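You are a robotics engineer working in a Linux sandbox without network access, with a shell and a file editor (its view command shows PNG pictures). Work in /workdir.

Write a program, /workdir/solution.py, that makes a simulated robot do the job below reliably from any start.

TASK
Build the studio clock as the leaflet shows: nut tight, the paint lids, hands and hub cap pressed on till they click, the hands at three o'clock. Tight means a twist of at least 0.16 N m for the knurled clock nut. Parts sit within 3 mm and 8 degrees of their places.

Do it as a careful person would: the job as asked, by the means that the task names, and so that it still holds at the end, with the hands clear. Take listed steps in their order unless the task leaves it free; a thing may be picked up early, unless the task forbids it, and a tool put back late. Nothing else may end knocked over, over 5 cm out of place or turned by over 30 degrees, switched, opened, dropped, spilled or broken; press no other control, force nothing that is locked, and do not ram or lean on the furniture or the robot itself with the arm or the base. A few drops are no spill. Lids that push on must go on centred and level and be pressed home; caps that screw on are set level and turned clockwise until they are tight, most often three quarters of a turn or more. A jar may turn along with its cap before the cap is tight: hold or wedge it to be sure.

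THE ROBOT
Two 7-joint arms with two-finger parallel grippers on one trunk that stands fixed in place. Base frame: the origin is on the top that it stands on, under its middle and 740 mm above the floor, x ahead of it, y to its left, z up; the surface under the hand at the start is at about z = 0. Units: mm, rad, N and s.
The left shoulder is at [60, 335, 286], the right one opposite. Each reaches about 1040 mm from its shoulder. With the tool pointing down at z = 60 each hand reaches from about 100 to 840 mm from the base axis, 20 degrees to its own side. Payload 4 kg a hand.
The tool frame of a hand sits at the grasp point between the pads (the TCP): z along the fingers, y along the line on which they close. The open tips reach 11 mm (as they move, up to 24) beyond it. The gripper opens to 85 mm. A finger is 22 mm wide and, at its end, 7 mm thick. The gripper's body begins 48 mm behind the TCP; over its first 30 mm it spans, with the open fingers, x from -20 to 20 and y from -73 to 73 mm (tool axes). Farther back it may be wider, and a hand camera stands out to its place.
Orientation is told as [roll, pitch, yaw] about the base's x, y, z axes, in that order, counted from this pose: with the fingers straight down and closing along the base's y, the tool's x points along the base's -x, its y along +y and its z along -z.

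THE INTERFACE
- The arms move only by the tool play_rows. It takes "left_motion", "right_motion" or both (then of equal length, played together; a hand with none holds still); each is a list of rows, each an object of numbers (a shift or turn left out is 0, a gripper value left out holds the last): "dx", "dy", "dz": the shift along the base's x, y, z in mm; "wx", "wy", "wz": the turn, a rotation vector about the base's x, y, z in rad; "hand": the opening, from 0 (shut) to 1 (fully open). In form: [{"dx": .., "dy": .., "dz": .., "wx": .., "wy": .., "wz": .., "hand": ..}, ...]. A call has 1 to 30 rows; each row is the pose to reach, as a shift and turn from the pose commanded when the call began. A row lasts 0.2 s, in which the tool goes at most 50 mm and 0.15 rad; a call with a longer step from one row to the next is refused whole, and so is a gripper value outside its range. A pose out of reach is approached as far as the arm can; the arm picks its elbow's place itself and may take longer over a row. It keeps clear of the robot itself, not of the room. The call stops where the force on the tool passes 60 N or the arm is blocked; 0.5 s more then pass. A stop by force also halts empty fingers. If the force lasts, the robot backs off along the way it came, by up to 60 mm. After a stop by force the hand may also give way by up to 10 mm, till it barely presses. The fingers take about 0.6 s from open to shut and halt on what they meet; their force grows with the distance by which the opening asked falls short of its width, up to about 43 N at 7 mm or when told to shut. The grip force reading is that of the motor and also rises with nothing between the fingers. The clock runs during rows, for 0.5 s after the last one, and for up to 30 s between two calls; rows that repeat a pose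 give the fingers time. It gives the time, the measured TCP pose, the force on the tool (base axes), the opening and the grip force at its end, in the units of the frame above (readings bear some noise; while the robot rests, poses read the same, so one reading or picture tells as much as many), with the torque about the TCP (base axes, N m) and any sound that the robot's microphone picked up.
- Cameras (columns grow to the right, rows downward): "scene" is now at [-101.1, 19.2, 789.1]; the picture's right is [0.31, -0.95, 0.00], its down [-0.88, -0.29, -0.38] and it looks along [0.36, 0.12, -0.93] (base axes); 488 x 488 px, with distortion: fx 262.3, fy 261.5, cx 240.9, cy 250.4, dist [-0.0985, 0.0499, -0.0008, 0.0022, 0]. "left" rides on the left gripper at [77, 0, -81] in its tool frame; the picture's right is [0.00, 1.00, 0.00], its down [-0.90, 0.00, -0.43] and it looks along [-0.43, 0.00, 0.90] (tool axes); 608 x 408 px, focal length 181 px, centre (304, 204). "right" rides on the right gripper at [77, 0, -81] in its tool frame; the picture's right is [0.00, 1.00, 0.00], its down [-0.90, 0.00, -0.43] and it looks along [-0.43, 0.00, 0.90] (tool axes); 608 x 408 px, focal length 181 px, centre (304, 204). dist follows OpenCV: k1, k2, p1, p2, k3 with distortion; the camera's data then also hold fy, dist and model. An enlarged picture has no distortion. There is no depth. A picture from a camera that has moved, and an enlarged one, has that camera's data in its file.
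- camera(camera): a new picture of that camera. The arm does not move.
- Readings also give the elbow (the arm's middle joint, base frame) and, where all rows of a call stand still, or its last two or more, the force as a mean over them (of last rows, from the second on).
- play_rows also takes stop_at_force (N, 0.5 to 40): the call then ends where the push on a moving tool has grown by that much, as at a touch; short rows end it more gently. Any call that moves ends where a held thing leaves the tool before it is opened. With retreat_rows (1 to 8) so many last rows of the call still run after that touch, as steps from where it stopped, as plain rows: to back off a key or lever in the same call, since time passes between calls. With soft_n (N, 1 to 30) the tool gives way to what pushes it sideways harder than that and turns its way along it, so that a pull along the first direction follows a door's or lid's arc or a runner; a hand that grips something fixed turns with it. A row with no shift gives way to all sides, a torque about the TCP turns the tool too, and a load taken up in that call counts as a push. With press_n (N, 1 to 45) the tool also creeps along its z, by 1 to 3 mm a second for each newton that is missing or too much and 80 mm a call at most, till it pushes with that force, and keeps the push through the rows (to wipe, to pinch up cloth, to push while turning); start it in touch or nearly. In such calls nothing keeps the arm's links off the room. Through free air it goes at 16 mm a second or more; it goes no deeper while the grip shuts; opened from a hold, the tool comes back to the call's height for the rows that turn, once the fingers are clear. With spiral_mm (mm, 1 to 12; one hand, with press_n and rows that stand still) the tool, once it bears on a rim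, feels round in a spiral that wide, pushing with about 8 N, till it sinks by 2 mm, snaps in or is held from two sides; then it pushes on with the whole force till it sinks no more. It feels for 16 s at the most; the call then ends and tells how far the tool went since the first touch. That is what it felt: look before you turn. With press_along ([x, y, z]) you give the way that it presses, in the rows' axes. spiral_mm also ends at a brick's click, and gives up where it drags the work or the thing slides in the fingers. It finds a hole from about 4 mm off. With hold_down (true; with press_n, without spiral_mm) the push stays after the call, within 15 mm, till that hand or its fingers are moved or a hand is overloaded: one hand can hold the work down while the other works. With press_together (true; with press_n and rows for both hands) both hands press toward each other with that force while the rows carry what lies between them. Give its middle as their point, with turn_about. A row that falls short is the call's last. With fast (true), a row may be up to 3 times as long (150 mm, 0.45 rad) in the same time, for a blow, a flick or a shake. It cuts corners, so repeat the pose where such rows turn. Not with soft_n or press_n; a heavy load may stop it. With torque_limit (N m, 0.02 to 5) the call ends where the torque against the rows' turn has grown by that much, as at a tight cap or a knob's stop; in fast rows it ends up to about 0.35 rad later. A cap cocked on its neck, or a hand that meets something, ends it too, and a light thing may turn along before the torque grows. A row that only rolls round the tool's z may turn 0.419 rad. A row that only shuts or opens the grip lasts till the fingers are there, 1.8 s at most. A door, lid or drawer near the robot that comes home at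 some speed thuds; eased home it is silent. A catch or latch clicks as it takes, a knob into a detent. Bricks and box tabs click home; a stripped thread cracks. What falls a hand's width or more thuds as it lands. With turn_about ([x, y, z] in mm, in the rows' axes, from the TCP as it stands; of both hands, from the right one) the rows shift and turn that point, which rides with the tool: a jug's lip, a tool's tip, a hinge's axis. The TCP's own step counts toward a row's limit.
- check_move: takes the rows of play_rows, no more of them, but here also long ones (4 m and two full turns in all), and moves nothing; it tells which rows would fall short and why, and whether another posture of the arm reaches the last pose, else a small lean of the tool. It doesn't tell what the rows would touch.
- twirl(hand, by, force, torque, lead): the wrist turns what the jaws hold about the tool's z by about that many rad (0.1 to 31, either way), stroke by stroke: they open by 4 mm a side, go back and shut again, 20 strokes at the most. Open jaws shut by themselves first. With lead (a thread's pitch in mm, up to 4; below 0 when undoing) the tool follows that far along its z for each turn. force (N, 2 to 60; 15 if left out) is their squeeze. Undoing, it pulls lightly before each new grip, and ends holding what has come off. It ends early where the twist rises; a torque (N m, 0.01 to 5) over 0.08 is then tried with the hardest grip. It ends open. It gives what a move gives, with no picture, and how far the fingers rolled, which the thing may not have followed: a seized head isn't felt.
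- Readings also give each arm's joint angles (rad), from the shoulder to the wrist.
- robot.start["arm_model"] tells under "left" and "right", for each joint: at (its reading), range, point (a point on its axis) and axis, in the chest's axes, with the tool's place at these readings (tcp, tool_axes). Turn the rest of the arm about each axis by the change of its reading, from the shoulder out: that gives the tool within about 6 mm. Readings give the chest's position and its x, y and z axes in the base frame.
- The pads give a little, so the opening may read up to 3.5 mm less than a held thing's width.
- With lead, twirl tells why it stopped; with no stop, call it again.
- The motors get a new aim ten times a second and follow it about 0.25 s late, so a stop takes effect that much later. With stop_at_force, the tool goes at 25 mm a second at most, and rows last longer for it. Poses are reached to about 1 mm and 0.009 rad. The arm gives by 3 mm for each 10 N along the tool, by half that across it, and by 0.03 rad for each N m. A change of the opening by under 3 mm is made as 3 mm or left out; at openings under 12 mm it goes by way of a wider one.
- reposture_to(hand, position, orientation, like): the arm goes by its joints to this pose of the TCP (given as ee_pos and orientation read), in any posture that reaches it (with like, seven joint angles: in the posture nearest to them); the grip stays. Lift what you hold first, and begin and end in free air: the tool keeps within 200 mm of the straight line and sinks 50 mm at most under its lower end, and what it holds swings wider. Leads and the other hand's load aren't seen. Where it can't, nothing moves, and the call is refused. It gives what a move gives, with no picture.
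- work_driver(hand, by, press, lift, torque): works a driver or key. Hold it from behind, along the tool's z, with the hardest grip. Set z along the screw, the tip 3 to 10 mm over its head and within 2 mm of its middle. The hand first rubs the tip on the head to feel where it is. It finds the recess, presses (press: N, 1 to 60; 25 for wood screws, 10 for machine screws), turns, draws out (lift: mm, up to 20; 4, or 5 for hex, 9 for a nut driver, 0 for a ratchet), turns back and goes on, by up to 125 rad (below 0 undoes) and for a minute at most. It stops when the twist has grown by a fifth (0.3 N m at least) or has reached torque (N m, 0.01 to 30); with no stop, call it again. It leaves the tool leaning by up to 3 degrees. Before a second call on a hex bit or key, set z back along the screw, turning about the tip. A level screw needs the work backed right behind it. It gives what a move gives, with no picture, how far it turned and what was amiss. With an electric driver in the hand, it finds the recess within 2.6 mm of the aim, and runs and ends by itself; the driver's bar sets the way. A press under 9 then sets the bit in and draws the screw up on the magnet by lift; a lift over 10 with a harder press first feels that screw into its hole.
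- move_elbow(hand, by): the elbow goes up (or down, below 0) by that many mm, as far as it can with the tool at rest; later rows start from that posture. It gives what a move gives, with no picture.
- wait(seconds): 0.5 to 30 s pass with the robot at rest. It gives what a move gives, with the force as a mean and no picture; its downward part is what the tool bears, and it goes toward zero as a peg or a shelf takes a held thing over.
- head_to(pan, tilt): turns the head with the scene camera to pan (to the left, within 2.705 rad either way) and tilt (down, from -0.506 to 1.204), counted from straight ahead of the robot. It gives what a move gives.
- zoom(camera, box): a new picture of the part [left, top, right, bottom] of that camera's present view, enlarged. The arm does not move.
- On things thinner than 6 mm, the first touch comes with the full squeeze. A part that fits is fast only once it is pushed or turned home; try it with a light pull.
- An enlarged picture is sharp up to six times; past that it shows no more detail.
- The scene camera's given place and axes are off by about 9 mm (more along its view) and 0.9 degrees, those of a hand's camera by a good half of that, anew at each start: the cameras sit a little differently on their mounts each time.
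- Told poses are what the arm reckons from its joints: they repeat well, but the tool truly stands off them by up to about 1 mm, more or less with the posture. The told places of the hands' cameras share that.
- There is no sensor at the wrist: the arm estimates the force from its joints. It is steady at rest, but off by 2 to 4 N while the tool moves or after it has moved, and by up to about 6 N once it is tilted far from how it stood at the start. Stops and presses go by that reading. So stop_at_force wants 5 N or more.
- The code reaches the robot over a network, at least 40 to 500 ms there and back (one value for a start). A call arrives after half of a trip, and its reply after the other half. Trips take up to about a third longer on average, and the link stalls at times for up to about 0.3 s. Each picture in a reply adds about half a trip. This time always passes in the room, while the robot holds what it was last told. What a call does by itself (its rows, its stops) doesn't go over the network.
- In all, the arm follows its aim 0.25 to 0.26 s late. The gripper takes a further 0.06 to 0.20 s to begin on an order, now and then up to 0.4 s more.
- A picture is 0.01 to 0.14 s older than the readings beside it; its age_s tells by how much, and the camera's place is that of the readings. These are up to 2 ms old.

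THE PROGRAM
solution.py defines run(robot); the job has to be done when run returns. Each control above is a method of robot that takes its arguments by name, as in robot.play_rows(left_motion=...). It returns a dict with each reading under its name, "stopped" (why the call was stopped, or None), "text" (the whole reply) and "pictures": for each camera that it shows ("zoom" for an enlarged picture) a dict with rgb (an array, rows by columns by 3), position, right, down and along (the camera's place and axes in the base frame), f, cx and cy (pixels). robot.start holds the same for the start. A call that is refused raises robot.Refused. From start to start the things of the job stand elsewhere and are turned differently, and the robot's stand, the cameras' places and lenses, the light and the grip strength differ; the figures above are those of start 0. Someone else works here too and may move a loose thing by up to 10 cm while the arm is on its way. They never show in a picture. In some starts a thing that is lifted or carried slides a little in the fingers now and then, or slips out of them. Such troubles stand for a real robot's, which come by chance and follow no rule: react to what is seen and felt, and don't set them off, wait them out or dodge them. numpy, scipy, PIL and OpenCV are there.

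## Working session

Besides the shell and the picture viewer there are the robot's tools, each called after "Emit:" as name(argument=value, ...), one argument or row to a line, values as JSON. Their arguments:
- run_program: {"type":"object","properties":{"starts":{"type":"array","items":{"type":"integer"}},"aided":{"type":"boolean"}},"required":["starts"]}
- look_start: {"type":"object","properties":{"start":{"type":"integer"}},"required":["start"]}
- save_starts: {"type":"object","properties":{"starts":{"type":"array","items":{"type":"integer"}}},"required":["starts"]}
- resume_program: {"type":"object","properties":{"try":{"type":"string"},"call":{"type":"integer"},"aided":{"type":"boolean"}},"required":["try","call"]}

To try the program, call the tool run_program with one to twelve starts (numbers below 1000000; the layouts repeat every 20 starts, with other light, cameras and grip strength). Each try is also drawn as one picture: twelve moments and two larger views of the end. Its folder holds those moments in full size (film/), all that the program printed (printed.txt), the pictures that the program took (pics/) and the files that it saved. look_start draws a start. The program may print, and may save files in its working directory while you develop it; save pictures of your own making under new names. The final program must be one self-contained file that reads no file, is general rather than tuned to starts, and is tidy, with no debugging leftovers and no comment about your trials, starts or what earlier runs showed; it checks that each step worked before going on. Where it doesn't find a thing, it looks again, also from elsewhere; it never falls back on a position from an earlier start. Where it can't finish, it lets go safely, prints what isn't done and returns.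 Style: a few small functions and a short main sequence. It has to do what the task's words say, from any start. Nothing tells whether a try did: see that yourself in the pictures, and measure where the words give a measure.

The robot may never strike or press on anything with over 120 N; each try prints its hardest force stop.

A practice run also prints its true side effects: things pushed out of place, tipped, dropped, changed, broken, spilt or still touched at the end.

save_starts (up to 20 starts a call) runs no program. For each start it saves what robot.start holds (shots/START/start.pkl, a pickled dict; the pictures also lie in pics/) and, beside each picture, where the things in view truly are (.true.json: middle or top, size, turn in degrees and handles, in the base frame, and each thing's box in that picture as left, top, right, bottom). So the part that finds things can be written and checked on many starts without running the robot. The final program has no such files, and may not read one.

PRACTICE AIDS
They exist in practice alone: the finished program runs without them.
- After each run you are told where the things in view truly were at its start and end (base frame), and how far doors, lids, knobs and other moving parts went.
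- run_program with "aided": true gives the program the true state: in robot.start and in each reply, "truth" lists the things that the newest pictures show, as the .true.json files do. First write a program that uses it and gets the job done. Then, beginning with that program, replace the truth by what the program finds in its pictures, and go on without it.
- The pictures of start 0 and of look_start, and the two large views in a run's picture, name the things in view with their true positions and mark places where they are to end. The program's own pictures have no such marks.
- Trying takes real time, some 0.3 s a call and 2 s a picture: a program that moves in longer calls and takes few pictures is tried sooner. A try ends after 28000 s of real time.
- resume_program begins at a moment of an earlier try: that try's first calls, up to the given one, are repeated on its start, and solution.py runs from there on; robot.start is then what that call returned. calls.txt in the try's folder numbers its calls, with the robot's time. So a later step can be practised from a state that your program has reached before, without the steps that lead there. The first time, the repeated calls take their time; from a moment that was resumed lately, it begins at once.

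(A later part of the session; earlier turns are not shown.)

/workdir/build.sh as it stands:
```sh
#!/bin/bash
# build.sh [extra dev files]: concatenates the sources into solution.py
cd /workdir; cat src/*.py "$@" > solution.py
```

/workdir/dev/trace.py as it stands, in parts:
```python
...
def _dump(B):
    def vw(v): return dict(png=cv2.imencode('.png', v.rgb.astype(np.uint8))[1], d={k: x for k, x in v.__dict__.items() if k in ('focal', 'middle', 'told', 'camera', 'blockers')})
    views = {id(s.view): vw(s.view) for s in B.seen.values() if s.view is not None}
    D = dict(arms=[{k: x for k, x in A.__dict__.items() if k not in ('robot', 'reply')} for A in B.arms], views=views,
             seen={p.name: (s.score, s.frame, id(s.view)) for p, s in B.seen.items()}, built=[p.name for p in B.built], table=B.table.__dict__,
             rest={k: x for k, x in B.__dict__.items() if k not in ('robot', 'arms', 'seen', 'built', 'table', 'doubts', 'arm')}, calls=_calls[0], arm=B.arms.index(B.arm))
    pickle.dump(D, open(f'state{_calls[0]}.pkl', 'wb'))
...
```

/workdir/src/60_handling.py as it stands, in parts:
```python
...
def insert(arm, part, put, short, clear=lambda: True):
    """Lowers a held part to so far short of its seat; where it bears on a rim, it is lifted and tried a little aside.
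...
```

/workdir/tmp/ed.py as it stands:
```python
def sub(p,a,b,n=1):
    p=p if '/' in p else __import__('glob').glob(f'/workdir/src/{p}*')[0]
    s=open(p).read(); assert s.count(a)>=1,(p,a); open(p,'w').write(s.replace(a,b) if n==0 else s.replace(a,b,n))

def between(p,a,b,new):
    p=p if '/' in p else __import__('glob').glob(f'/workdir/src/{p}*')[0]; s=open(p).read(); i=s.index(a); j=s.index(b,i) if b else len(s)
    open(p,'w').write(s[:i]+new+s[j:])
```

Emit:
run_program(
  starts=[1,22,23,4,26,27,28,29,30,31,33,34],
  aided=true,
)

```text
start 1: the program ran to its end; ended at 206 s after 79 calls; force stops 0; side effects: none; picture: runs/045_start1/film.png
truly, at the start (base frame, mm): clock back middle [228.0, 162.0, 15.0], turned -10.0 degrees; clock movement middle [531.0, -337.0, 31.0], turned 68.0 degrees; rubber gasket middle [228.0, -40.0, 17.0], turned -93.0 degrees; wooden palette middle [316.0, 457.0, 34.0], turned 12.0 degrees; brass washer middle [278.0, -42.0, 17.0], turned -93.0 degrees; knurled clock nut middle [327.0, -18.0, 13.0], turned -137.0 degrees; yellow paint lid middle [133.0, -38.0, 11.0], turned -134.0 degrees; orange paint lid middle [125.0, -282.0, 11.0], turned -86.0 degrees; red paint lid middle [328.0, -272.0, 11.0], turned -77.0 degrees; pink paint lid middle [364.0, -131.0, 11.0], turned -86.0 degrees; purple paint lid middle [275.0, -359.0, 11.0], turned -26.0 degrees; blue paint lid middle [325.0, -200.0, 11.0], turned 141.0 degrees; teal paint lid middle [248.0, -131.0, 11.0], turned -104.0 degrees; green paint lid middle [478.0, -155.0, 11.0], turned -84.0 degrees; brown paint lid middle [186.0, -275.0, 11.0], turned 160.0 degrees; black paint lid middle [371.0, -226.0, 11.0], turned -95.0 degrees
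truly, at the end (base frame, mm): clock back middle [228.0, 162.0, 15.0], turned -10.0 degrees; clock movement middle [230.0, 168.0, 35.0], turned -10.0 degrees; rubber gasket middle [228.0, -40.0, 17.0], turned -93.0 degrees; wooden palette middle [316.0, 457.0, 34.0], turned 12.0 degrees; knurled clock nut middle [327.0, -18.0, 13.0], turned -137.0 degrees; yellow paint lid middle [133.0, -38.0, 11.0], turned -134.0 degrees; orange paint lid middle [125.0, -282.0, 11.0], turned -86.0 degrees; red paint lid middle [328.0, -272.0, 11.0], turned -77.0 degrees; pink paint lid middle [364.0, -131.0, 11.0], turned -86.0 degrees; purple paint lid middle [275.0, -359.0, 11.0], turned -26.0 degrees; blue paint lid middle [325.0, -200.0, 11.0], turned 141.0 degrees; teal paint lid middle [248.0, -131.0, 11.0], turned -104.0 degrees; green paint lid middle [478.0, -155.0, 11.0], turned -84.0 degrees; brown paint lid middle [186.0, -275.0, 11.0], turned 160.0 degrees; black paint lid middle [371.0, -226.0, 11.0], turned -95.0 degrees; grey paint lid middle [446.0, -228.0, 11.0], turned -112.0 degrees
CRASH   File "solution.py", line 1574, in mount
    if part not in B.built: _dump(B); return _mount(B, part)
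                            ~~~~~^^^
  File "solution.py", line 1564, in _dump
    pickle.dump(D, open(f'state{_calls[0]}.pkl', 'wb'))
    ~~~~~~~~~~~^^^^^^^^^^^^^^^^^^^^^^^^^^^^^^^^^^^^^^^^
_pickle.PicklingError: Can't pickle <class '<run_path>.Part'>: import of module '<run_path>' failed

built 1 cpu 41

start 22: the program ran to its end; ended at 189 s after 78 calls; force stops 0; side effects: none; picture: runs/045_start22/film.png
truly, at the start (base frame, mm): clock back middle [290.0, 256.0, 15.0], turned 140.0 degrees; clock movement middle [569.0, -76.0, 31.0], turned -99.0 degrees; rubber gasket middle [240.0, 40.0, 17.0], turned -90.0 degrees; wooden palette middle [259.0, 558.0, 34.0], turned -12.0 degrees; brass washer middle [290.0, 40.0, 17.0], turned -90.0 degrees; knurled clock nut middle [337.0, 40.0, 13.0], turned -90.0 degrees; yellow paint lid middle [220.0, -52.0, 11.0], turned -110.0 degrees; orange paint lid middle [181.0, -171.0, 11.0], turned 54.0 degrees; red paint lid middle [229.0, -106.0, 11.0], turned -160.0 degrees; pink paint lid middle [367.0, -51.0, 11.0], turned -89.0 degrees; purple paint lid middle [259.0, -177.0, 11.0], turned 125.0 degrees; blue paint lid middle [356.0, -132.0, 11.0], turned -94.0 degrees; teal paint lid middle [269.0, -39.0, 11.0], turned 31.0 degrees; green paint lid middle [462.0, -66.0, 11.0], turned -91.0 degrees; brown paint lid middle [113.0, -41.0, 11.0], turned -38.0 degrees; black paint lid middle [400.0, -124.0, 11.0], turned -54.0 degrees
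truly, at the end (base frame, mm): clock back middle [290.0, 256.0, 15.0], turned 140.0 degrees; clock movement middle [287.0, 253.0, 35.0], turned 141.0 degrees; rubber gasket middle [240.0, 40.0, 17.0], turned -90.0 degrees; wooden palette middle [259.0, 558.0, 34.0], turned -12.0 degrees; brass washer middle [290.0, 40.0, 17.0], turned -90.0 degrees; knurled clock nut middle [337.0, 40.0, 13.0], turned -90.0 degrees; yellow paint lid middle [220.0, -52.0, 11.0], turned -110.0 degrees; orange paint lid middle [181.0, -171.0, 11.0], turned 54.0 degrees; red paint lid middle [229.0, -106.0, 11.0], turned -160.0 degrees; pink paint lid middle [367.0, -51.0, 11.0], turned -89.0 degrees; purple paint lid middle [259.0, -177.0, 11.0], turned 125.0 degrees; blue paint lid middle [356.0, -132.0, 11.0], turned -94.0 degrees; teal paint lid middle [269.0, -39.0, 11.0], turned 31.0 degrees; green paint lid middle [462.0, -66.0, 11.0], turned -91.0 degrees; brown paint lid middle [113.0, -41.0, 11.0], turned -38.0 degrees; black paint lid middle [400.0, -124.0, 11.0], turned -54.0 degrees
CRASH   File "solution.py", line 1574, in mount
    if part not in B.built: _dump(B); return _mount(B, part)
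                            ~~~~~^^^
  File "solution.py", line 1564, in _dump
    pickle.dump(D, open(f'state{_calls[0]}.pkl', 'wb'))
    ~~~~~~~~~~~^^^^^^^^^^^^^^^^^^^^^^^^^^^^^^^^^^^^^^^^
_pickle.PicklingError: Can't pickle <class '<run_path>.Part'>: import of module '<run_path>' failed

built 1 cpu 46

start 23: the program ran to its end; ended at 244 s after 99 calls; force stops 0; side effects: none; picture: runs/045_start23/film.png
truly, at the start (base frame, mm): clock back middle [301.0, 399.0, 15.0], turned 156.0 degrees; clock movement middle [10.0, 132.0, 31.0], turned 55.0 degrees; rubber gasket middle [190.0, 190.0, 17.0], turned -90.0 degrees; wooden palette middle [197.0, 714.0, 34.0], turned 18.0 degrees; brass washer middle [240.0, 190.0, 17.0], turned -90.0 degrees; knurled clock nut middle [287.0, 190.0, 13.0], turned -90.0 degrees; yellow paint lid middle [186.0, 94.0, 11.0], turned -78.0 degrees; orange paint lid middle [78.0, 32.0, 11.0], turned -49.0 degrees; red paint lid middle [355.0, 10.0, 11.0], turned 81.0 degrees; pink paint lid middle [303.0, 108.0, 11.0], turned -90.0 degrees; purple paint lid middle [219.0, -33.0, 11.0], turned -10.0 degrees; blue paint lid middle [309.0, 57.0, 11.0], turned -53.0 degrees; teal paint lid middle [262.0, 102.0, 11.0], turned -97.0 degrees; green paint lid middle [345.0, 106.0, 11.0], turned -93.0 degrees; brown paint lid middle [153.0, 22.0, 11.0], turned -96.0 degrees; black paint lid middle [440.0, 51.0, 11.0], turned -116.0 degrees
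truly, at the end (base frame, mm): clock back middle [301.0, 399.0, 15.0], turned 156.0 degrees; clock movement middle [299.0, 394.0, 35.0], turned 155.0 degrees; rubber gasket middle [190.0, 190.0, 17.0], turned -90.0 degrees; wooden palette middle [197.0, 714.0, 34.0], turned 18.0 degrees; brass washer middle [240.0, 190.0, 17.0], turned -90.0 degrees; knurled clock nut middle [287.0, 190.0, 13.0], turned -90.0 degrees; yellow paint lid middle [186.0, 94.0, 11.0], turned -78.0 degrees; orange paint lid middle [78.0, 32.0, 11.0], turned -49.0 degrees; red paint lid middle [355.0, 10.0, 11.0], turned 81.0 degrees; pink paint lid middle [303.0, 108.0, 11.0], turned -90.0 degrees; purple paint lid middle [219.0, -33.0, 11.0], turned -10.0 degrees; blue paint lid middle [309.0, 57.0, 11.0], turned -53.0 degrees; teal paint lid middle [262.0, 102.0, 11.0], turned -97.0 degrees; green paint lid middle [345.0, 106.0, 11.0], turned -93.0 degrees; brown paint lid middle [153.0, 22.0, 11.0], turned -96.0 degrees; black paint lid middle [440.0, 51.0, 11.0], turned -116.0 degrees
CRASH   File "solution.py", line 1574, in mount
    if part not in B.built: _dump(B); return _mount(B, part)
                            ~~~~~^^^
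  File "solution.py", line 1564, in _dump
    pickle.dump(D, open(f'state{_calls[0]}.pkl', 'wb'))
    ~~~~~~~~~~~^^^^^^^^^^^^^^^^^^^^^^^^^^^^^^^^^^^^^^^^
_pickle.PicklingError: Can't pickle <class '<run_path>.Part'>: import of module '<run_path>' failed

built 1 cpu 44

start 4: the program ran to its end; ended at 188 s after 77 calls; force stops 0; side effects: none; picture: runs/045_start4/film.png
truly, at the start (base frame, mm): clock back middle [293.0, 301.0, 15.0], turned 169.0 degrees; clock movement middle [497.0, -18.0, 31.0], turned 139.0 degrees; rubber gasket middle [129.0, 105.0, 17.0], turned -92.0 degrees; wooden palette middle [306.0, 604.0, 34.0], turned -2.0 degrees; brass washer middle [179.0, 103.0, 17.0], turned -92.0 degrees; knurled clock nut middle [223.0, 127.0, 13.0], turned 125.0 degrees; yellow paint lid middle [151.0, 19.0, 11.0], turned -108.0 degrees; orange paint lid middle [155.0, -166.0, 11.0], turned 116.0 degrees; red paint lid middle [401.0, -175.0, 11.0], turned -166.0 degrees; pink paint lid middle [353.0, 19.0, 11.0], turned -74.0 degrees; purple paint lid middle [268.0, -96.0, 11.0], turned -80.0 degrees; blue paint lid middle [458.0, 58.0, 11.0], turned -94.0 degrees; teal paint lid middle [249.0, -6.0, 11.0], turned -80.0 degrees; green paint lid middle [399.0, 19.0, 11.0], turned -68.0 degrees; brown paint lid middle [296.0, 9.0, 11.0], turned -176.0 degrees; black paint lid middle [396.0, -89.0, 11.0], turned 119.0 degrees
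truly, at the end (base frame, mm): clock back middle [293.0, 301.0, 15.0], turned 169.0 degrees; clock movement middle [292.0, 296.0, 35.0], turned 169.0 degrees; rubber gasket middle [129.0, 105.0, 17.0], turned -92.0 degrees; wooden palette middle [306.0, 604.0, 34.0], turned -2.0 degrees; brass washer middle [179.0, 103.0, 17.0], turned -92.0 degrees; knurled clock nut middle [223.0, 127.0, 13.0], turned 125.0 degrees; yellow paint lid middle [151.0, 19.0, 11.0], turned -108.0 degrees; orange paint lid middle [155.0, -166.0, 11.0], turned 116.0 degrees; red paint lid middle [401.0, -175.0, 11.0], turned -166.0 degrees; pink paint lid middle [353.0, 19.0, 11.0], turned -74.0 degrees; purple paint lid middle [268.0, -96.0, 11.0], turned -80.0 degrees; blue paint lid middle [458.0, 58.0, 11.0], turned -94.0 degrees; teal paint lid middle [249.0, -6.0, 11.0], turned -80.0 degrees; green paint lid middle [399.0, 19.0, 11.0], turned -68.0 degrees; brown paint lid middle [296.0, 9.0, 11.0], turned -176.0 degrees; black paint lid middle [396.0, -89.0, 11.0], turned 119.0 degrees
CRASH   File "solution.py", line 1574, in mount
    if part not in B.built: _dump(B); return _mount(B, part)
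                            ~~~~~^^^
  File "solution.py", line 1564, in _dump
    pickle.dump(D, open(f'state{_calls[0]}.pkl', 'wb'))
    ~~~~~~~~~~~^^^^^^^^^^^^^^^^^^^^^^^^^^^^^^^^^^^^^^^^
_pickle.PicklingError: Can't pickle <class '<run_path>.Part'>: import of module '<run_path>' failed

built 1 cpu 41

start 26: the program ran to its end; ended at 178 s after 81 calls; force stops 0; side effects: none; picture: runs/045_start26/film.png
truly, at the start (base frame, mm): clock back middle [241.0, 215.0, 15.0], turned -169.0 degrees; clock movement middle [629.0, -180.0, 31.0], turned -173.0 degrees; rubber gasket middle [171.0, 6.0, 17.0], turned -94.0 degrees; wooden palette middle [245.0, 517.0, 34.0], turned 1.0 degrees; brass washer middle [221.0, 2.0, 17.0], turned -94.0 degrees; knurled clock nut middle [210.0, 46.0, 13.0], turned -35.0 degrees; yellow paint lid middle [119.0, -18.0, 11.0], turned 101.0 degrees; orange paint lid middle [202.0, -282.0, 11.0], turned 112.0 degrees; red paint lid middle [247.0, -116.0, 11.0], turned -101.0 degrees; pink paint lid middle [356.0, -96.0, 11.0], turned -97.0 degrees; purple paint lid middle [193.0, -234.0, 11.0], turned -146.0 degrees; blue paint lid middle [360.0, -182.0, 11.0], turned 165.0 degrees; teal paint lid middle [309.0, -85.0, 11.0], turned -89.0 degrees; green paint lid middle [474.0, -101.0, 11.0], turned -67.0 degrees; brown paint lid middle [125.0, -121.0, 11.0], turned -125.0 degrees; black paint lid middle [418.0, -199.0, 11.0], turned 172.0 degrees
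truly, at the end (base frame, mm): clock back middle [241.0, 215.0, 15.0], turned -169.0 degrees; clock movement middle [242.0, 210.0, 35.0], turned -169.0 degrees; rubber gasket middle [171.0, 6.0, 17.0], turned -94.0 degrees; wooden palette middle [245.0, 517.0, 34.0], turned 1.0 degrees; brass washer middle [221.0, 2.0, 17.0], turned -94.0 degrees; knurled clock nut middle [210.0, 46.0, 13.0], turned -35.0 degrees; yellow paint lid middle [119.0, -18.0, 11.0], turned 101.0 degrees; orange paint lid middle [202.0, -282.0, 11.0], turned 112.0 degrees; red paint lid middle [247.0, -116.0, 11.0], turned -101.0 degrees; pink paint lid middle [356.0, -96.0, 11.0], turned -97.0 degrees; purple paint lid middle [193.0, -234.0, 11.0], turned -146.0 degrees; blue paint lid middle [360.0, -182.0, 11.0], turned 165.0 degrees; teal paint lid middle [309.0, -85.0, 11.0], turned -89.0 degrees; green paint lid middle [474.0, -101.0, 11.0], turned -67.0 degrees; brown paint lid middle [125.0, -121.0, 11.0], turned -125.0 degrees; black paint lid middle [418.0, -199.0, 11.0], turned 172.0 degrees
CRASH   File "solution.py", line 1574, in mount
    if part not in B.built: _dump(B); return _mount(B, part)
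                            ~~~~~^^^
  File "solution.py", line 1564, in _dump
    pickle.dump(D, open(f'state{_calls[0]}.pkl', 'wb'))
    ~~~~~~~~~~~^^^^^^^^^^^^^^^^^^^^^^^^^^^^^^^^^^^^^^^^
_pickle.PicklingError: Can't pickle <class '<run_path>.Part'>: import of module '<run_path>' failed

built 1 cpu 43

start 27: the program ran to its end; ended at 195 s after 80 calls; force stops 0; side effects: none; picture: runs/045_start27/film.png
truly, at the start (base frame, mm): clock back middle [268.0, 279.0, 15.0], turned -109.0 degrees; clock movement middle [507.0, -45.0, 31.0], turned 142.0 degrees; rubber gasket middle [132.0, 53.0, 17.0], turned -88.0 degrees; wooden palette middle [337.0, 547.0, 34.0], turned 1.0 degrees; brass washer middle [182.0, 54.0, 17.0], turned -88.0 degrees; knurled clock nut middle [184.0, 11.0, 13.0], turned 110.0 degrees; yellow paint lid middle [167.0, -40.0, 11.0], turned -164.0 degrees; orange paint lid middle [100.0, -83.0, 11.0], turned -95.0 degrees; red paint lid middle [430.0, -146.0, 11.0], turned 70.0 degrees; pink paint lid middle [486.0, 36.0, 11.0], turned -3.0 degrees; purple paint lid middle [338.0, -201.0, 11.0], turned 21.0 degrees; blue paint lid middle [351.0, -123.0, 11.0], turned -78.0 degrees; teal paint lid middle [226.0, -62.0, 11.0], turned -56.0 degrees; green paint lid middle [346.0, -53.0, 11.0], turned -104.0 degrees; brown paint lid middle [258.0, -126.0, 11.0], turned -4.0 degrees; black paint lid middle [431.0, -57.0, 11.0], turned -126.0 degrees
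truly, at the end (base frame, mm): clock back middle [267.0, 279.0, 15.0], turned -109.0 degrees; clock movement middle [272.0, 277.0, 35.0], turned -109.0 degrees; rubber gasket middle [132.0, 53.0, 17.0], turned -88.0 degrees; wooden palette middle [337.0, 547.0, 34.0], turned 1.0 degrees; brass washer middle [182.0, 54.0, 17.0], turned -88.0 degrees; knurled clock nut middle [184.0, 11.0, 13.0], turned 110.0 degrees; yellow paint lid middle [167.0, -40.0, 11.0], turned -164.0 degrees; orange paint lid middle [100.0, -83.0, 11.0], turned -95.0 degrees; red paint lid middle [430.0, -146.0, 11.0], turned 70.0 degrees; pink paint lid middle [486.0, 36.0, 11.0], turned -3.0 degrees; purple paint lid middle [338.0, -201.0, 11.0], turned 21.0 degrees; blue paint lid middle [351.0, -123.0, 11.0], turned -78.0 degrees; teal paint lid middle [226.0, -62.0, 11.0], turned -56.0 degrees; green paint lid middle [346.0, -53.0, 11.0], turned -104.0 degrees; brown paint lid middle [258.0, -126.0, 11.0], turned -4.0 degrees; black paint lid middle [431.0, -57.0, 11.0], turned -126.0 degrees
CRASH   File "solution.py", line 1574, in mount
    if part not in B.built: _dump(B); return _mount(B, part)
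                            ~~~~~^^^
  File "solution.py", line 1564, in _dump
    pickle.dump(D, open(f'state{_calls[0]}.pkl', 'wb'))
    ~~~~~~~~~~~^^^^^^^^^^^^^^^^^^^^^^^^^^^^^^^^^^^^^^^^
_pickle.PicklingError: Can't pickle <class '<run_path>.Part'>: import of module '<run_path>' failed

built 1 cpu 41

start 28: the program ran to its end; ended at 182 s after 77 calls; force stops 0; side effects: none; picture: runs/045_start28/film.png
truly, at the start (base frame, mm): clock back middle [243.0, 162.0, 15.0], turned 27.0 degrees; clock movement middle [430.0, -307.0, 31.0], turned -45.0 degrees; rubber gasket middle [200.0, -55.0, 17.0], turned -90.0 degrees; wooden palette middle [319.0, 474.0, 34.0], turned -14.0 degrees; knurled clock nut middle [249.0, -95.0, 13.0], turned 59.0 degrees; yellow paint lid middle [187.0, -143.0, 11.0], turned -101.0 degrees; orange paint lid middle [70.0, -208.0, 11.0], turned -90.0 degrees; red paint lid middle [356.0, -283.0, 11.0], turned -83.0 degrees; pink paint lid middle [361.0, -154.0, 11.0], turned -101.0 degrees; purple paint lid middle [260.0, -233.0, 11.0], turned -95.0 degrees; blue paint lid middle [470.0, -184.0, 11.0], turned -65.0 degrees; teal paint lid middle [318.0, -142.0, 11.0], turned -98.0 degrees; green paint lid middle [420.0, -136.0, 11.0], turned -89.0 degrees; brown paint lid middle [204.0, -231.0, 11.0], turned 167.0 degrees; black paint lid middle [383.0, -230.0, 11.0], turned -80.0 degrees; grey paint lid middle [562.0, -195.0, 11.0], turned -58.0 degrees
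truly, at the end (base frame, mm): clock back middle [243.0, 162.0, 15.0], turned 27.0 degrees; clock movement middle [241.0, 167.0, 35.0], turned 27.0 degrees; rubber gasket middle [200.0, -55.0, 17.0], turned -90.0 degrees; wooden palette middle [319.0, 474.0, 34.0], turned -14.0 degrees; knurled clock nut middle [249.0, -95.0, 13.0], turned 59.0 degrees; yellow paint lid middle [187.0, -143.0, 11.0], turned -101.0 degrees; orange paint lid middle [70.0, -208.0, 11.0], turned -90.0 degrees; red paint lid middle [356.0, -283.0, 11.0], turned -83.0 degrees; pink paint lid middle [361.0, -154.0, 11.0], turned -101.0 degrees; purple paint lid middle [260.0, -233.0, 11.0], turned -95.0 degrees; blue paint lid middle [470.0, -184.0, 11.0], turned -65.0 degrees; teal paint lid middle [318.0, -142.0, 11.0], turned -98.0 degrees; green paint lid middle [420.0, -136.0, 11.0], turned -89.0 degrees; brown paint lid middle [204.0, -231.0, 11.0], turned 167.0 degrees; black paint lid middle [383.0, -230.0, 11.0], turned -80.0 degrees; grey paint lid middle [562.0, -195.0, 11.0], turned -58.0 degrees
CRASH   File "solution.py", line 1574, in mount
    if part not in B.built: _dump(B); return _mount(B, part)
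                            ~~~~~^^^
  File "solution.py", line 1564, in _dump
    pickle.dump(D, open(f'state{_calls[0]}.pkl', 'wb'))
    ~~~~~~~~~~~^^^^^^^^^^^^^^^^^^^^^^^^^^^^^^^^^^^^^^^^
_pickle.PicklingError: Can't pickle <class '<run_path>.Part'>: import of module '<run_path>' failed

built 1 cpu 40

start 29: the program ran to its end; ended at 175 s after 77 calls; force stops 0; side effects: none; picture: runs/045_start29/film.png
truly, at the start (base frame, mm): clock back middle [324.0, 221.0, 15.0], turned 158.0 degrees; clock movement middle [432.0, -325.0, 31.0], turned 74.0 degrees; rubber gasket middle [229.0, 17.0, 17.0], turned -89.0 degrees; wooden palette middle [317.0, 504.0, 34.0], turned -1.0 degrees; brass washer middle [279.0, 18.0, 17.0], turned -89.0 degrees; knurled clock nut middle [326.0, 19.0, 13.0], turned -89.0 degrees; yellow paint lid middle [178.0, 55.0, 11.0], turned -107.0 degrees; orange paint lid middle [195.0, -222.0, 11.0], turned -99.0 degrees; red paint lid middle [366.0, -220.0, 11.0], turned -63.0 degrees; pink paint lid middle [354.0, -79.0, 11.0], turned -80.0 degrees; purple paint lid middle [314.0, -252.0, 11.0], turned -113.0 degrees; blue paint lid middle [462.0, -67.0, 11.0], turned -92.0 degrees; teal paint lid middle [207.0, -96.0, 11.0], turned -94.0 degrees; green paint lid middle [411.0, -93.0, 11.0], turned -70.0 degrees; brown paint lid middle [146.0, -102.0, 11.0], turned 41.0 degrees; black paint lid middle [373.0, -136.0, 11.0], turned -81.0 degrees
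truly, at the end (base frame, mm): clock back middle [324.0, 221.0, 15.0], turned 158.0 degrees; clock movement middle [322.0, 216.0, 35.0], turned 157.0 degrees; rubber gasket middle [229.0, 17.0, 17.0], turned -89.0 degrees; wooden palette middle [317.0, 504.0, 34.0], turned -1.0 degrees; brass washer middle [279.0, 18.0, 17.0], turned -89.0 degrees; knurled clock nut middle [326.0, 19.0, 13.0], turned -89.0 degrees; yellow paint lid middle [178.0, 55.0, 11.0], turned -107.0 degrees; orange paint lid middle [195.0, -222.0, 11.0], turned -99.0 degrees; red paint lid middle [366.0, -220.0, 11.0], turned -63.0 degrees; pink paint lid middle [354.0, -79.0, 11.0], turned -80.0 degrees; purple paint lid middle [314.0, -252.0, 11.0], turned -113.0 degrees; blue paint lid middle [462.0, -67.0, 11.0], turned -92.0 degrees; teal paint lid middle [207.0, -96.0, 11.0], turned -94.0 degrees; green paint lid middle [411.0, -93.0, 11.0], turned -70.0 degrees; brown paint lid middle [146.0, -102.0, 11.0], turned 41.0 degrees; black paint lid middle [373.0, -136.0, 11.0], turned -81.0 degrees
CRASH   File "solution.py", line 1574, in mount
    if part not in B.built: _dump(B); return _mount(B, part)
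                            ~~~~~^^^
  File "solution.py", line 1564, in _dump
    pickle.dump(D, open(f'state{_calls[0]}.pkl', 'wb'))
    ~~~~~~~~~~~^^^^^^^^^^^^^^^^^^^^^^^^^^^^^^^^^^^^^^^^
_pickle.PicklingError: Can't pickle <class '<run_path>.Part'>: import of module '<run_path>' failed

built 1 cpu 43

start 30: the program ran to its end; ended at 177 s after 78 calls; force stops 0; side effects: none; picture: runs/045_start30/film.png
truly, at the start (base frame, mm): clock back middle [266.0, 307.0, 15.0], turned -82.0 degrees; clock movement middle [501.0, -125.0, 31.0], turned -172.0 degrees; rubber gasket middle [158.0, 125.0, 17.0], turned -90.0 degrees; wooden palette middle [286.0, 552.0, 34.0], turned 3.0 degrees; knurled clock nut middle [255.0, 124.0, 13.0], turned -90.0 degrees; yellow paint lid middle [102.0, 16.0, 11.0], turned 134.0 degrees; orange paint lid middle [122.0, -165.0, 11.0], turned 11.0 degrees; red paint lid middle [322.0, -182.0, 11.0], turned 154.0 degrees; pink paint lid middle [465.0, 94.0, 11.0], turned 120.0 degrees; purple paint lid middle [181.0, -129.0, 11.0], turned -34.0 degrees; blue paint lid middle [477.0, -38.0, 11.0], turned -103.0 degrees; teal paint lid middle [240.0, 14.0, 11.0], turned -89.0 degrees; green paint lid middle [343.0, -18.0, 11.0], turned -111.0 degrees; brown paint lid middle [167.0, -42.0, 11.0], turned 54.0 degrees; black paint lid middle [391.0, 20.0, 11.0], turned -121.0 degrees; grey paint lid middle [429.0, -139.0, 11.0], turned -112.0 degrees
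truly, at the end (base frame, mm): clock back middle [266.0, 307.0, 15.0], turned -82.0 degrees; clock movement middle [271.0, 307.0, 35.0], turned -82.0 degrees; rubber gasket middle [158.0, 125.0, 17.0], turned -90.0 degrees; wooden palette middle [286.0, 552.0, 34.0], turned 3.0 degrees; brass washer middle [208.0, 125.0, 17.0], turned -90.0 degrees; knurled clock nut middle [255.0, 124.0, 13.0], turned -90.0 degrees; yellow paint lid middle [102.0, 16.0, 11.0], turned 134.0 degrees; orange paint lid middle [122.0, -165.0, 11.0], turned 11.0 degrees; red paint lid middle [322.0, -182.0, 11.0], turned 154.0 degrees; pink paint lid middle [465.0, 94.0, 11.0], turned 120.0 degrees; purple paint lid middle [181.0, -129.0, 11.0], turned -34.0 degrees; blue paint lid middle [477.0, -38.0, 11.0], turned -103.0 degrees; teal paint lid middle [240.0, 14.0, 11.0], turned -89.0 degrees; green paint lid middle [343.0, -18.0, 11.0], turned -111.0 degrees; brown paint lid middle [167.0, -42.0, 11.0], turned 54.0 degrees; black paint lid middle [391.0, 20.0, 11.0], turned -121.0 degrees
CRASH   File "solution.py", line 1574, in mount
    if part not in B.built: _dump(B); return _mount(B, part)
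                            ~~~~~^^^
  File "solution.py", line 1564, in _dump
    pickle.dump(D, open(f'state{_calls[0]}.pkl', 'wb'))
    ~~~~~~~~~~~^^^^^^^^^^^^^^^^^^^^^^^^^^^^^^^^^^^^^^^^
_pickle.PicklingError: Can't pickle <class '<run_path>.Part'>: import of module '<run_path>' failed

built 1 cpu 43

start 31: the program ran to its end; ended at 219 s after 80 calls; force stops 0; side effects: none; picture: runs/045_start31/film.png
truly, at the start (base frame, mm): clock back middle [300.0, 218.0, 15.0], turned 170.0 degrees; clock movement middle [575.0, -75.0, 31.0], turned 148.0 degrees; rubber gasket middle [240.0, 40.0, 17.0], turned -90.0 degrees; wooden palette middle [252.0, 501.0, 34.0], turned 1.0 degrees; brass washer middle [290.0, 40.0, 17.0], turned -90.0 degrees; knurled clock nut middle [337.0, 8.0, 13.0], turned -114.0 degrees; yellow paint lid middle [115.0, 15.0, 11.0], turned 127.0 degrees; orange paint lid middle [267.0, -95.0, 11.0], turned -48.0 degrees; red paint lid middle [466.0, -106.0, 11.0], turned 123.0 degrees; pink paint lid middle [346.0, -52.0, 11.0], turned -86.0 degrees; purple paint lid middle [335.0, -200.0, 11.0], turned -116.0 degrees; blue paint lid middle [278.0, -153.0, 11.0], turned 89.0 degrees; teal paint lid middle [175.0, -34.0, 11.0], turned -120.0 degrees; green paint lid middle [462.0, -49.0, 11.0], turned 87.0 degrees; brown paint lid middle [192.0, -82.0, 11.0], turned -116.0 degrees; black paint lid middle [417.0, -130.0, 11.0], turned -100.0 degrees
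truly, at the end (base frame, mm): clock back middle [300.0, 218.0, 15.0], turned 170.0 degrees; clock movement middle [299.0, 213.0, 35.0], turned 169.0 degrees; rubber gasket middle [240.0, 40.0, 17.0], turned -90.0 degrees; wooden palette middle [252.0, 501.0, 34.0], turned 1.0 degrees; brass washer middle [290.0, 40.0, 17.0], turned -90.0 degrees; knurled clock nut middle [337.0, 8.0, 13.0], turned -114.0 degrees; yellow paint lid middle [115.0, 15.0, 11.0], turned 127.0 degrees; orange paint lid middle [267.0, -95.0, 11.0], turned -48.0 degrees; red paint lid middle [466.0, -106.0, 11.0], turned 123.0 degrees; pink paint lid middle [346.0, -52.0, 11.0], turned -86.0 degrees; purple paint lid middle [335.0, -200.0, 11.0], turned -116.0 degrees; blue paint lid middle [278.0, -153.0, 11.0], turned 89.0 degrees; teal paint lid middle [175.0, -34.0, 11.0], turned -120.0 degrees; green paint lid middle [462.0, -49.0, 11.0], turned 87.0 degrees; brown paint lid middle [192.0, -82.0, 11.0], turned -116.0 degrees; black paint lid middle [417.0, -130.0, 11.0], turned -100.0 degrees
CRASH   File "solution.py", line 1574, in mount
    if part not in B.built: _dump(B); return _mount(B, part)
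                            ~~~~~^^^
  File "solution.py", line 1564, in _dump
    pickle.dump(D, open(f'state{_calls[0]}.pkl', 'wb'))
    ~~~~~~~~~~~^^^^^^^^^^^^^^^^^^^^^^^^^^^^^^^^^^^^^^^^
_pickle.PicklingError: Can't pickle <class '<run_path>.Part'>: import of module '<run_path>' failed

built 1 cpu 43

start 33: the program ran to its end; ended at 128 s after 58 calls; force stops 0; side effects: none; picture: runs/045_start33/film.png
truly, at the start (base frame, mm): clock back middle [249.0, 640.0, 15.0], turned 121.0 degrees; clock movement middle [561.0, 211.0, 31.0], turned 54.0 degrees; rubber gasket middle [240.0, 440.0, 17.0], turned -90.0 degrees; wooden palette middle [283.0, 969.0, 34.0], turned 17.0 degrees; brass washer middle [290.0, 440.0, 17.0], turned -90.0 degrees; knurled clock nut middle [341.0, 410.0, 13.0], turned -82.0 degrees; orange paint lid middle [164.0, 207.0, 11.0], turned 106.0 degrees; red paint lid middle [254.0, 182.0, 11.0], turned -168.0 degrees; pink paint lid middle [360.0, 357.0, 11.0], turned -96.0 degrees; purple paint lid middle [206.0, 269.0, 11.0], turned 118.0 degrees; blue paint lid middle [449.0, 291.0, 11.0], turned 102.0 degrees; teal paint lid middle [193.0, 361.0, 11.0], turned -119.0 degrees; green paint lid middle [408.0, 358.0, 11.0], turned -90.0 degrees; brown paint lid middle [158.0, 311.0, 11.0], turned 24.0 degrees; black paint lid middle [477.0, 344.0, 11.0], turned -78.0 degrees; grey paint lid middle [393.0, 299.0, 11.0], turned -60.0 degrees
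truly, at the end (base frame, mm): clock back middle [249.0, 640.0, 15.0], turned 121.0 degrees; clock movement middle [244.0, 637.0, 35.0], turned 121.0 degrees; rubber gasket middle [240.0, 440.0, 17.0], turned -90.0 degrees; wooden palette middle [283.0, 969.0, 34.0], turned 17.0 degrees; brass washer middle [290.0, 440.0, 17.0], turned -90.0 degrees; knurled clock nut middle [341.0, 410.0, 13.0], turned -82.0 degrees; orange paint lid middle [164.0, 207.0, 11.0], turned 106.0 degrees; red paint lid middle [254.0, 182.0, 11.0], turned -168.0 degrees; pink paint lid middle [360.0, 357.0, 11.0], turned -96.0 degrees; purple paint lid middle [206.0, 269.0, 11.0], turned 118.0 degrees; blue paint lid middle [449.0, 291.0, 11.0], turned 102.0 degrees; teal paint lid middle [193.0, 361.0, 11.0], turned -119.0 degrees; green paint lid middle [408.0, 358.0, 11.0], turned -90.0 degrees; brown paint lid middle [158.0, 311.0, 11.0], turned 24.0 degrees; black paint lid middle [477.0, 344.0, 11.0], turned -78.0 degrees; grey paint lid middle [393.0, 299.0, 11.0], turned -60.0 degrees
CRASH   File "solution.py", line 1574, in mount
    if part not in B.built: _dump(B); return _mount(B, part)
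                            ~~~~~^^^
  File "solution.py", line 1564, in _dump
    pickle.dump(D, open(f'state{_calls[0]}.pkl', 'wb'))
    ~~~~~~~~~~~^^^^^^^^^^^^^^^^^^^^^^^^^^^^^^^^^^^^^^^^
_pickle.PicklingError: Can't pickle <class '<run_path>.Part'>: import of module '<run_path>' failed

built 1 cpu 28

start 34: the program ran to its end; ended at 198 s after 78 calls; force stops 0; side effects: none; picture: runs/045_start34/film.png
truly, at the start (base frame, mm): clock back middle [333.0, 261.0, 15.0], turned -33.0 degrees; clock movement middle [554.0, -65.0, 31.0], turned 72.0 degrees; rubber gasket middle [216.0, 52.0, 17.0], turned -92.0 degrees; wooden palette middle [389.0, 578.0, 34.0], turned -6.0 degrees; brass washer middle [266.0, 50.0, 17.0], turned -92.0 degrees; knurled clock nut middle [317.0, 61.0, 13.0], turned 143.0 degrees; yellow paint lid middle [136.0, 0.0, 11.0], turned 25.0 degrees; orange paint lid middle [265.0, -260.0, 11.0], turned -22.0 degrees; red paint lid middle [275.0, -204.0, 11.0], turned 101.0 degrees; pink paint lid middle [253.0, -47.0, 11.0], turned -105.0 degrees; purple paint lid middle [325.0, -152.0, 11.0], turned -85.0 degrees; blue paint lid middle [409.0, -82.0, 11.0], turned -86.0 degrees; teal paint lid middle [319.0, -37.0, 11.0], turned -86.0 degrees; green paint lid middle [459.0, -32.0, 11.0], turned -108.0 degrees; brown paint lid middle [153.0, -68.0, 11.0], turned 39.0 degrees; black paint lid middle [359.0, -104.0, 11.0], turned -27.0 degrees
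truly, at the end (base frame, mm): clock back middle [333.0, 261.0, 15.0], turned -33.0 degrees; clock movement middle [336.0, 266.0, 35.0], turned -33.0 degrees; rubber gasket middle [216.0, 52.0, 17.0], turned -92.0 degrees; wooden palette middle [389.0, 578.0, 34.0], turned -6.0 degrees; brass washer middle [266.0, 50.0, 17.0], turned -92.0 degrees; knurled clock nut middle [317.0, 61.0, 13.0], turned 143.0 degrees; yellow paint lid middle [136.0, 0.0, 11.0], turned 25.0 degrees; orange paint lid middle [265.0, -260.0, 11.0], turned -22.0 degrees; red paint lid middle [275.0, -204.0, 11.0], turned 101.0 degrees; pink paint lid middle [253.0, -47.0, 11.0], turned -105.0 degrees; purple paint lid middle [325.0, -152.0, 11.0], turned -85.0 degrees; blue paint lid middle [409.0, -82.0, 11.0], turned -86.0 degrees; teal paint lid middle [319.0, -37.0, 11.0], turned -86.0 degrees; green paint lid middle [459.0, -32.0, 11.0], turned -108.0 degrees; brown paint lid middle [153.0, -68.0, 11.0], turned 39.0 degrees; black paint lid middle [359.0, -104.0, 11.0], turned -27.0 degrees
CRASH   File "solution.py", line 1574, in mount
    if part not in B.built: _dump(B); return _mount(B, part)
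                            ~~~~~^^^
  File "solution.py", line 1564, in _dump
    pickle.dump(D, open(f'state{_calls[0]}.pkl', 'wb'))
    ~~~~~~~~~~~^^^^^^^^^^^^^^^^^^^^^^^^^^^^^^^^^^^^^^^^
_pickle.PicklingError: Can't pickle <class '<run_path>.Part'>: import of module '<run_path>' failed

built 1 cpu 40
```

```bash
cd /workdir && python - <<'EOF'
import sys; sys.path.insert(0,'/workdir/tmp')
from ed import *
T='/workdir/dev/trace.py'
sub(T,"'doubts', 'arm')","'doubts', 'arm', 'placed')")
EOF
./build.sh dev/trace.py; grep -h "held v\|check_hold" runs/045*/log.txt | cut -c1-110 | sed 's/  */ /g'
```

```text
 loc check_hold v12 s0.59 [227.81 160.39 76.38 -9.56 0.21] d [-0.26 -0.59 0. ] 0.4
 held v13 s0.70 [-1.29 -0.24 1.62] [ 0. 0.01 -0. ]
 loc check_hold v12 s0.70 [290.4 254.61 75.68 141. 0.21] d [ 0.38 -0.42 -0. ] 0.2
 held v13 s0.76 [0.03 0.54 0.34] [-0. 0.02 -0. ]
 loc check_hold v14 s0.67 [299.42 399.66 76.2 155.69 0.23] d [-0.76 0.72 0. ] 0.3
 held v15 s0.63 [-0.56 0.63 0.87] [0.01 0. 0. ]
 loc check_hold v12 s0.46 [ 240.65 217.53 75.7 -165.79 0.46] d [-0.29 2.33 -0. ] 3.5
 held v13 s0.65 [-0.36 0.01 4.19] [0. 0.05 0.01]
 loc check_hold v15 s0.59 [ 241.26 215.77 76.34 -169.33 0.22] d [-0.19 0.33 0. ] 0.1
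 held v16 s0.61 [ 0.25 -0.11 0.12] [-0. 0. -0.]
 loc check_hold v12 s0.61 [ 265.99 279.69 76.51 -109.96 0. ] d [-0.09 0.18 0. ] -0.0
 held v13 s0.70 [0. 0.02 0.77] [0. 0.02 0. ]
 loc check_hold v12 s0.71 [242.45 162.05 76.18 25.62 0.29] d [-0.51 -0.05 -0. ] -0.3
 held v13 s0.70 [ 0.09 -0.41 0.77] [-0. 0.01 0. ]
 loc check_hold v12 s0.64 [322.79 220.74 76.41 157.17 0.34] d [-0.22 -0.04 0. ] -0.1
 held v13 s0.71 [-0.12 -0.33 0.5 ] [0. 0.02 0. ]
 loc check_hold v12 s0.51 [263.11 306.83 75.86 -82.42 0.24] d [-2.88 -0.52 0. ] -0.2
 held v13 s0.78 [ 0.13 -0.06 1.93] [-0. 0.02 0. ]
 loc check_hold v12 s0.67 [298.71 218.08 75.74 169.81 0.17] d [-0.16 0.66 -0. ] 0.0
 held v13 s0.71 [-0.88 0.28 0.96] [-0. 0.02 -0. ]
 loc check_hold v7 s0.49 [248.43 639.69 76.33 120.87 0.26] d [ 0.17 -0.32 -0. ] -0.1
 held v8 s0.75 [-0.76 0.22 1.74] [0.01 0.01 0. ]
 loc check_hold v12 s0.67 [331.24 260.29 75.99 -31.53 0.31] d [-0.76 -0.63 -0. ] 0.5
 held v13 s0.70 [-1.05 -0.42 0.46] [ 0. 0. -0.01]
 loc check_hold v12 s0.64 [292.87 300.64 76.22 168.86 0.26] d [ 0.37 -0.85 -0. ] 0.2
 held v13 s0.73 [-0.62 0.35 0.27] [ 0.01 0.02 -0. ]
```

Emit:
run_program(
  starts=[4,22],
  aided=true,
)

```text
start 4: the program ran to its end; ended at 1370 s after 741 calls; force stops 0; side effects: none; picture: runs/046_start4/film.png
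truly, at the start (base frame, mm): clock back middle [293.0, 301.0, 15.0], turned 169.0 degrees; clock movement middle [497.0, -18.0, 31.0], turned 139.0 degrees; rubber gasket middle [129.0, 105.0, 17.0], turned -92.0 degrees; wooden palette middle [306.0, 604.0, 34.0], turned -2.0 degrees; brass washer middle [179.0, 103.0, 17.0], turned -92.0 degrees; knurled clock nut middle [223.0, 127.0, 13.0], turned 125.0 degrees; yellow paint lid middle [151.0, 19.0, 11.0], turned -108.0 degrees; orange paint lid middle [155.0, -166.0, 11.0], turned 116.0 degrees; red paint lid middle [401.0, -175.0, 11.0], turned -166.0 degrees; pink paint lid middle [353.0, 19.0, 11.0], turned -74.0 degrees; purple paint lid middle [268.0, -96.0, 11.0], turned -80.0 degrees; blue paint lid middle [458.0, 58.0, 11.0], turned -94.0 degrees; teal paint lid middle [249.0, -6.0, 11.0], turned -80.0 degrees; green paint lid middle [399.0, 19.0, 11.0], turned -68.0 degrees; brown paint lid middle [296.0, 9.0, 11.0], turned -176.0 degrees; black paint lid middle [396.0, -89.0, 11.0], turned 119.0 degrees
truly, at the end (base frame, mm): wooden palette middle [313.0, 334.0, 26.0], turned -122.0 degrees; brass washer middle [294.0, 303.0, 31.0], turned 161.0 degrees; knurled clock nut middle [294.0, 303.0, 36.0], turned 57.0 degrees; yellow paint lid middle [362.0, 261.0, 36.0], turned -35.0 degrees; orange paint lid middle [331.0, 232.0, 36.0], turned -170.0 degrees; red paint lid middle [291.0, 223.0, 36.0], turned -138.0 degrees; pink paint lid middle [251.0, 236.0, 36.0], turned -106.0 degrees; purple paint lid middle [223.0, 266.0, 36.0], turned -97.0 degrees; blue paint lid middle [214.0, 306.0, 36.0], turned 175.0 degrees; teal paint lid middle [226.0, 346.0, 36.0], turned 67.0 degrees; green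 paint lid middle [257.0, 374.0, 36.0], turned -70.0 degrees; brown paint lid middle [297.0, 383.0, 36.0], turned -162.0 degrees; black paint lid middle [337.0, 371.0, 36.0], turned 131.0 degrees; grey paint lid middle [365.0, 340.0, 36.0], turned -158.0 degrees; white paint lid middle [374.0, 300.0, 36.0], turned -71.0 degrees; short clock hand middle [287.0, 292.0, 48.0], turned -122.0 degrees
#106 right arm was stopped: fell short
#340 clock is not where it was
#726 right arm was stopped: fell short
built 20 cpu 67

start 22: the program ran to its end; ended at 1283 s after 785 calls; force stops 0; side effects: none; picture: runs/046_start22/film.png
truly, at the start (base frame, mm): clock back middle [290.0, 256.0, 15.0], turned 140.0 degrees; clock movement middle [569.0, -76.0, 31.0], turned -99.0 degrees; rubber gasket middle [240.0, 40.0, 17.0], turned -90.0 degrees; wooden palette middle [259.0, 558.0, 34.0], turned -12.0 degrees; brass washer middle [290.0, 40.0, 17.0], turned -90.0 degrees; knurled clock nut middle [337.0, 40.0, 13.0], turned -90.0 degrees; yellow paint lid middle [220.0, -52.0, 11.0], turned -110.0 degrees; orange paint lid middle [181.0, -171.0, 11.0], turned 54.0 degrees; red paint lid middle [229.0, -106.0, 11.0], turned -160.0 degrees; pink paint lid middle [367.0, -51.0, 11.0], turned -89.0 degrees; purple paint lid middle [259.0, -177.0, 11.0], turned 125.0 degrees; blue paint lid middle [356.0, -132.0, 11.0], turned -94.0 degrees; teal paint lid middle [269.0, -39.0, 11.0], turned 31.0 degrees; green paint lid middle [462.0, -66.0, 11.0], turned -91.0 degrees; brown paint lid middle [113.0, -41.0, 11.0], turned -38.0 degrees; black paint lid middle [400.0, -124.0, 11.0], turned -54.0 degrees
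truly, at the end (base frame, mm): clock back middle [291.0, 257.0, 15.0], turned 13.0 degrees; clock movement middle [290.0, 262.0, 35.0], turned 13.0 degrees; wooden palette middle [257.0, 249.0, 26.0], turned 13.0 degrees; brass washer middle [292.0, 257.0, 31.0], turned -167.0 degrees; knurled clock nut middle [292.0, 257.0, 36.0], turned -49.0 degrees; yellow paint lid middle [273.0, 335.0, 36.0], turned -51.0 degrees; orange paint lid middle [314.0, 334.0, 36.0], turned 52.0 degrees; red paint lid middle [350.0, 312.0, 36.0], turned -147.0 degrees; pink paint lid middle [369.0, 275.0, 36.0], turned -47.0 degrees; purple paint lid middle [368.0, 234.0, 36.0], turned 63.0 degrees; blue paint lid middle [346.0, 199.0, 36.0], turned -49.0 degrees; teal paint lid middle [310.0, 179.0, 36.0], turned 44.0 degrees; green paint lid middle [269.0, 180.0, 36.0], turned -137.0 degrees; brown paint lid middle [233.0, 202.0, 36.0], turned 80.0 degrees; black paint lid middle [214.0, 238.0, 36.0], turned -26.0 degrees; grey paint lid middle [215.0, 280.0, 36.0], turned 72.0 degrees
#545 blue lid is not where it was
built 20 cpu 68
```

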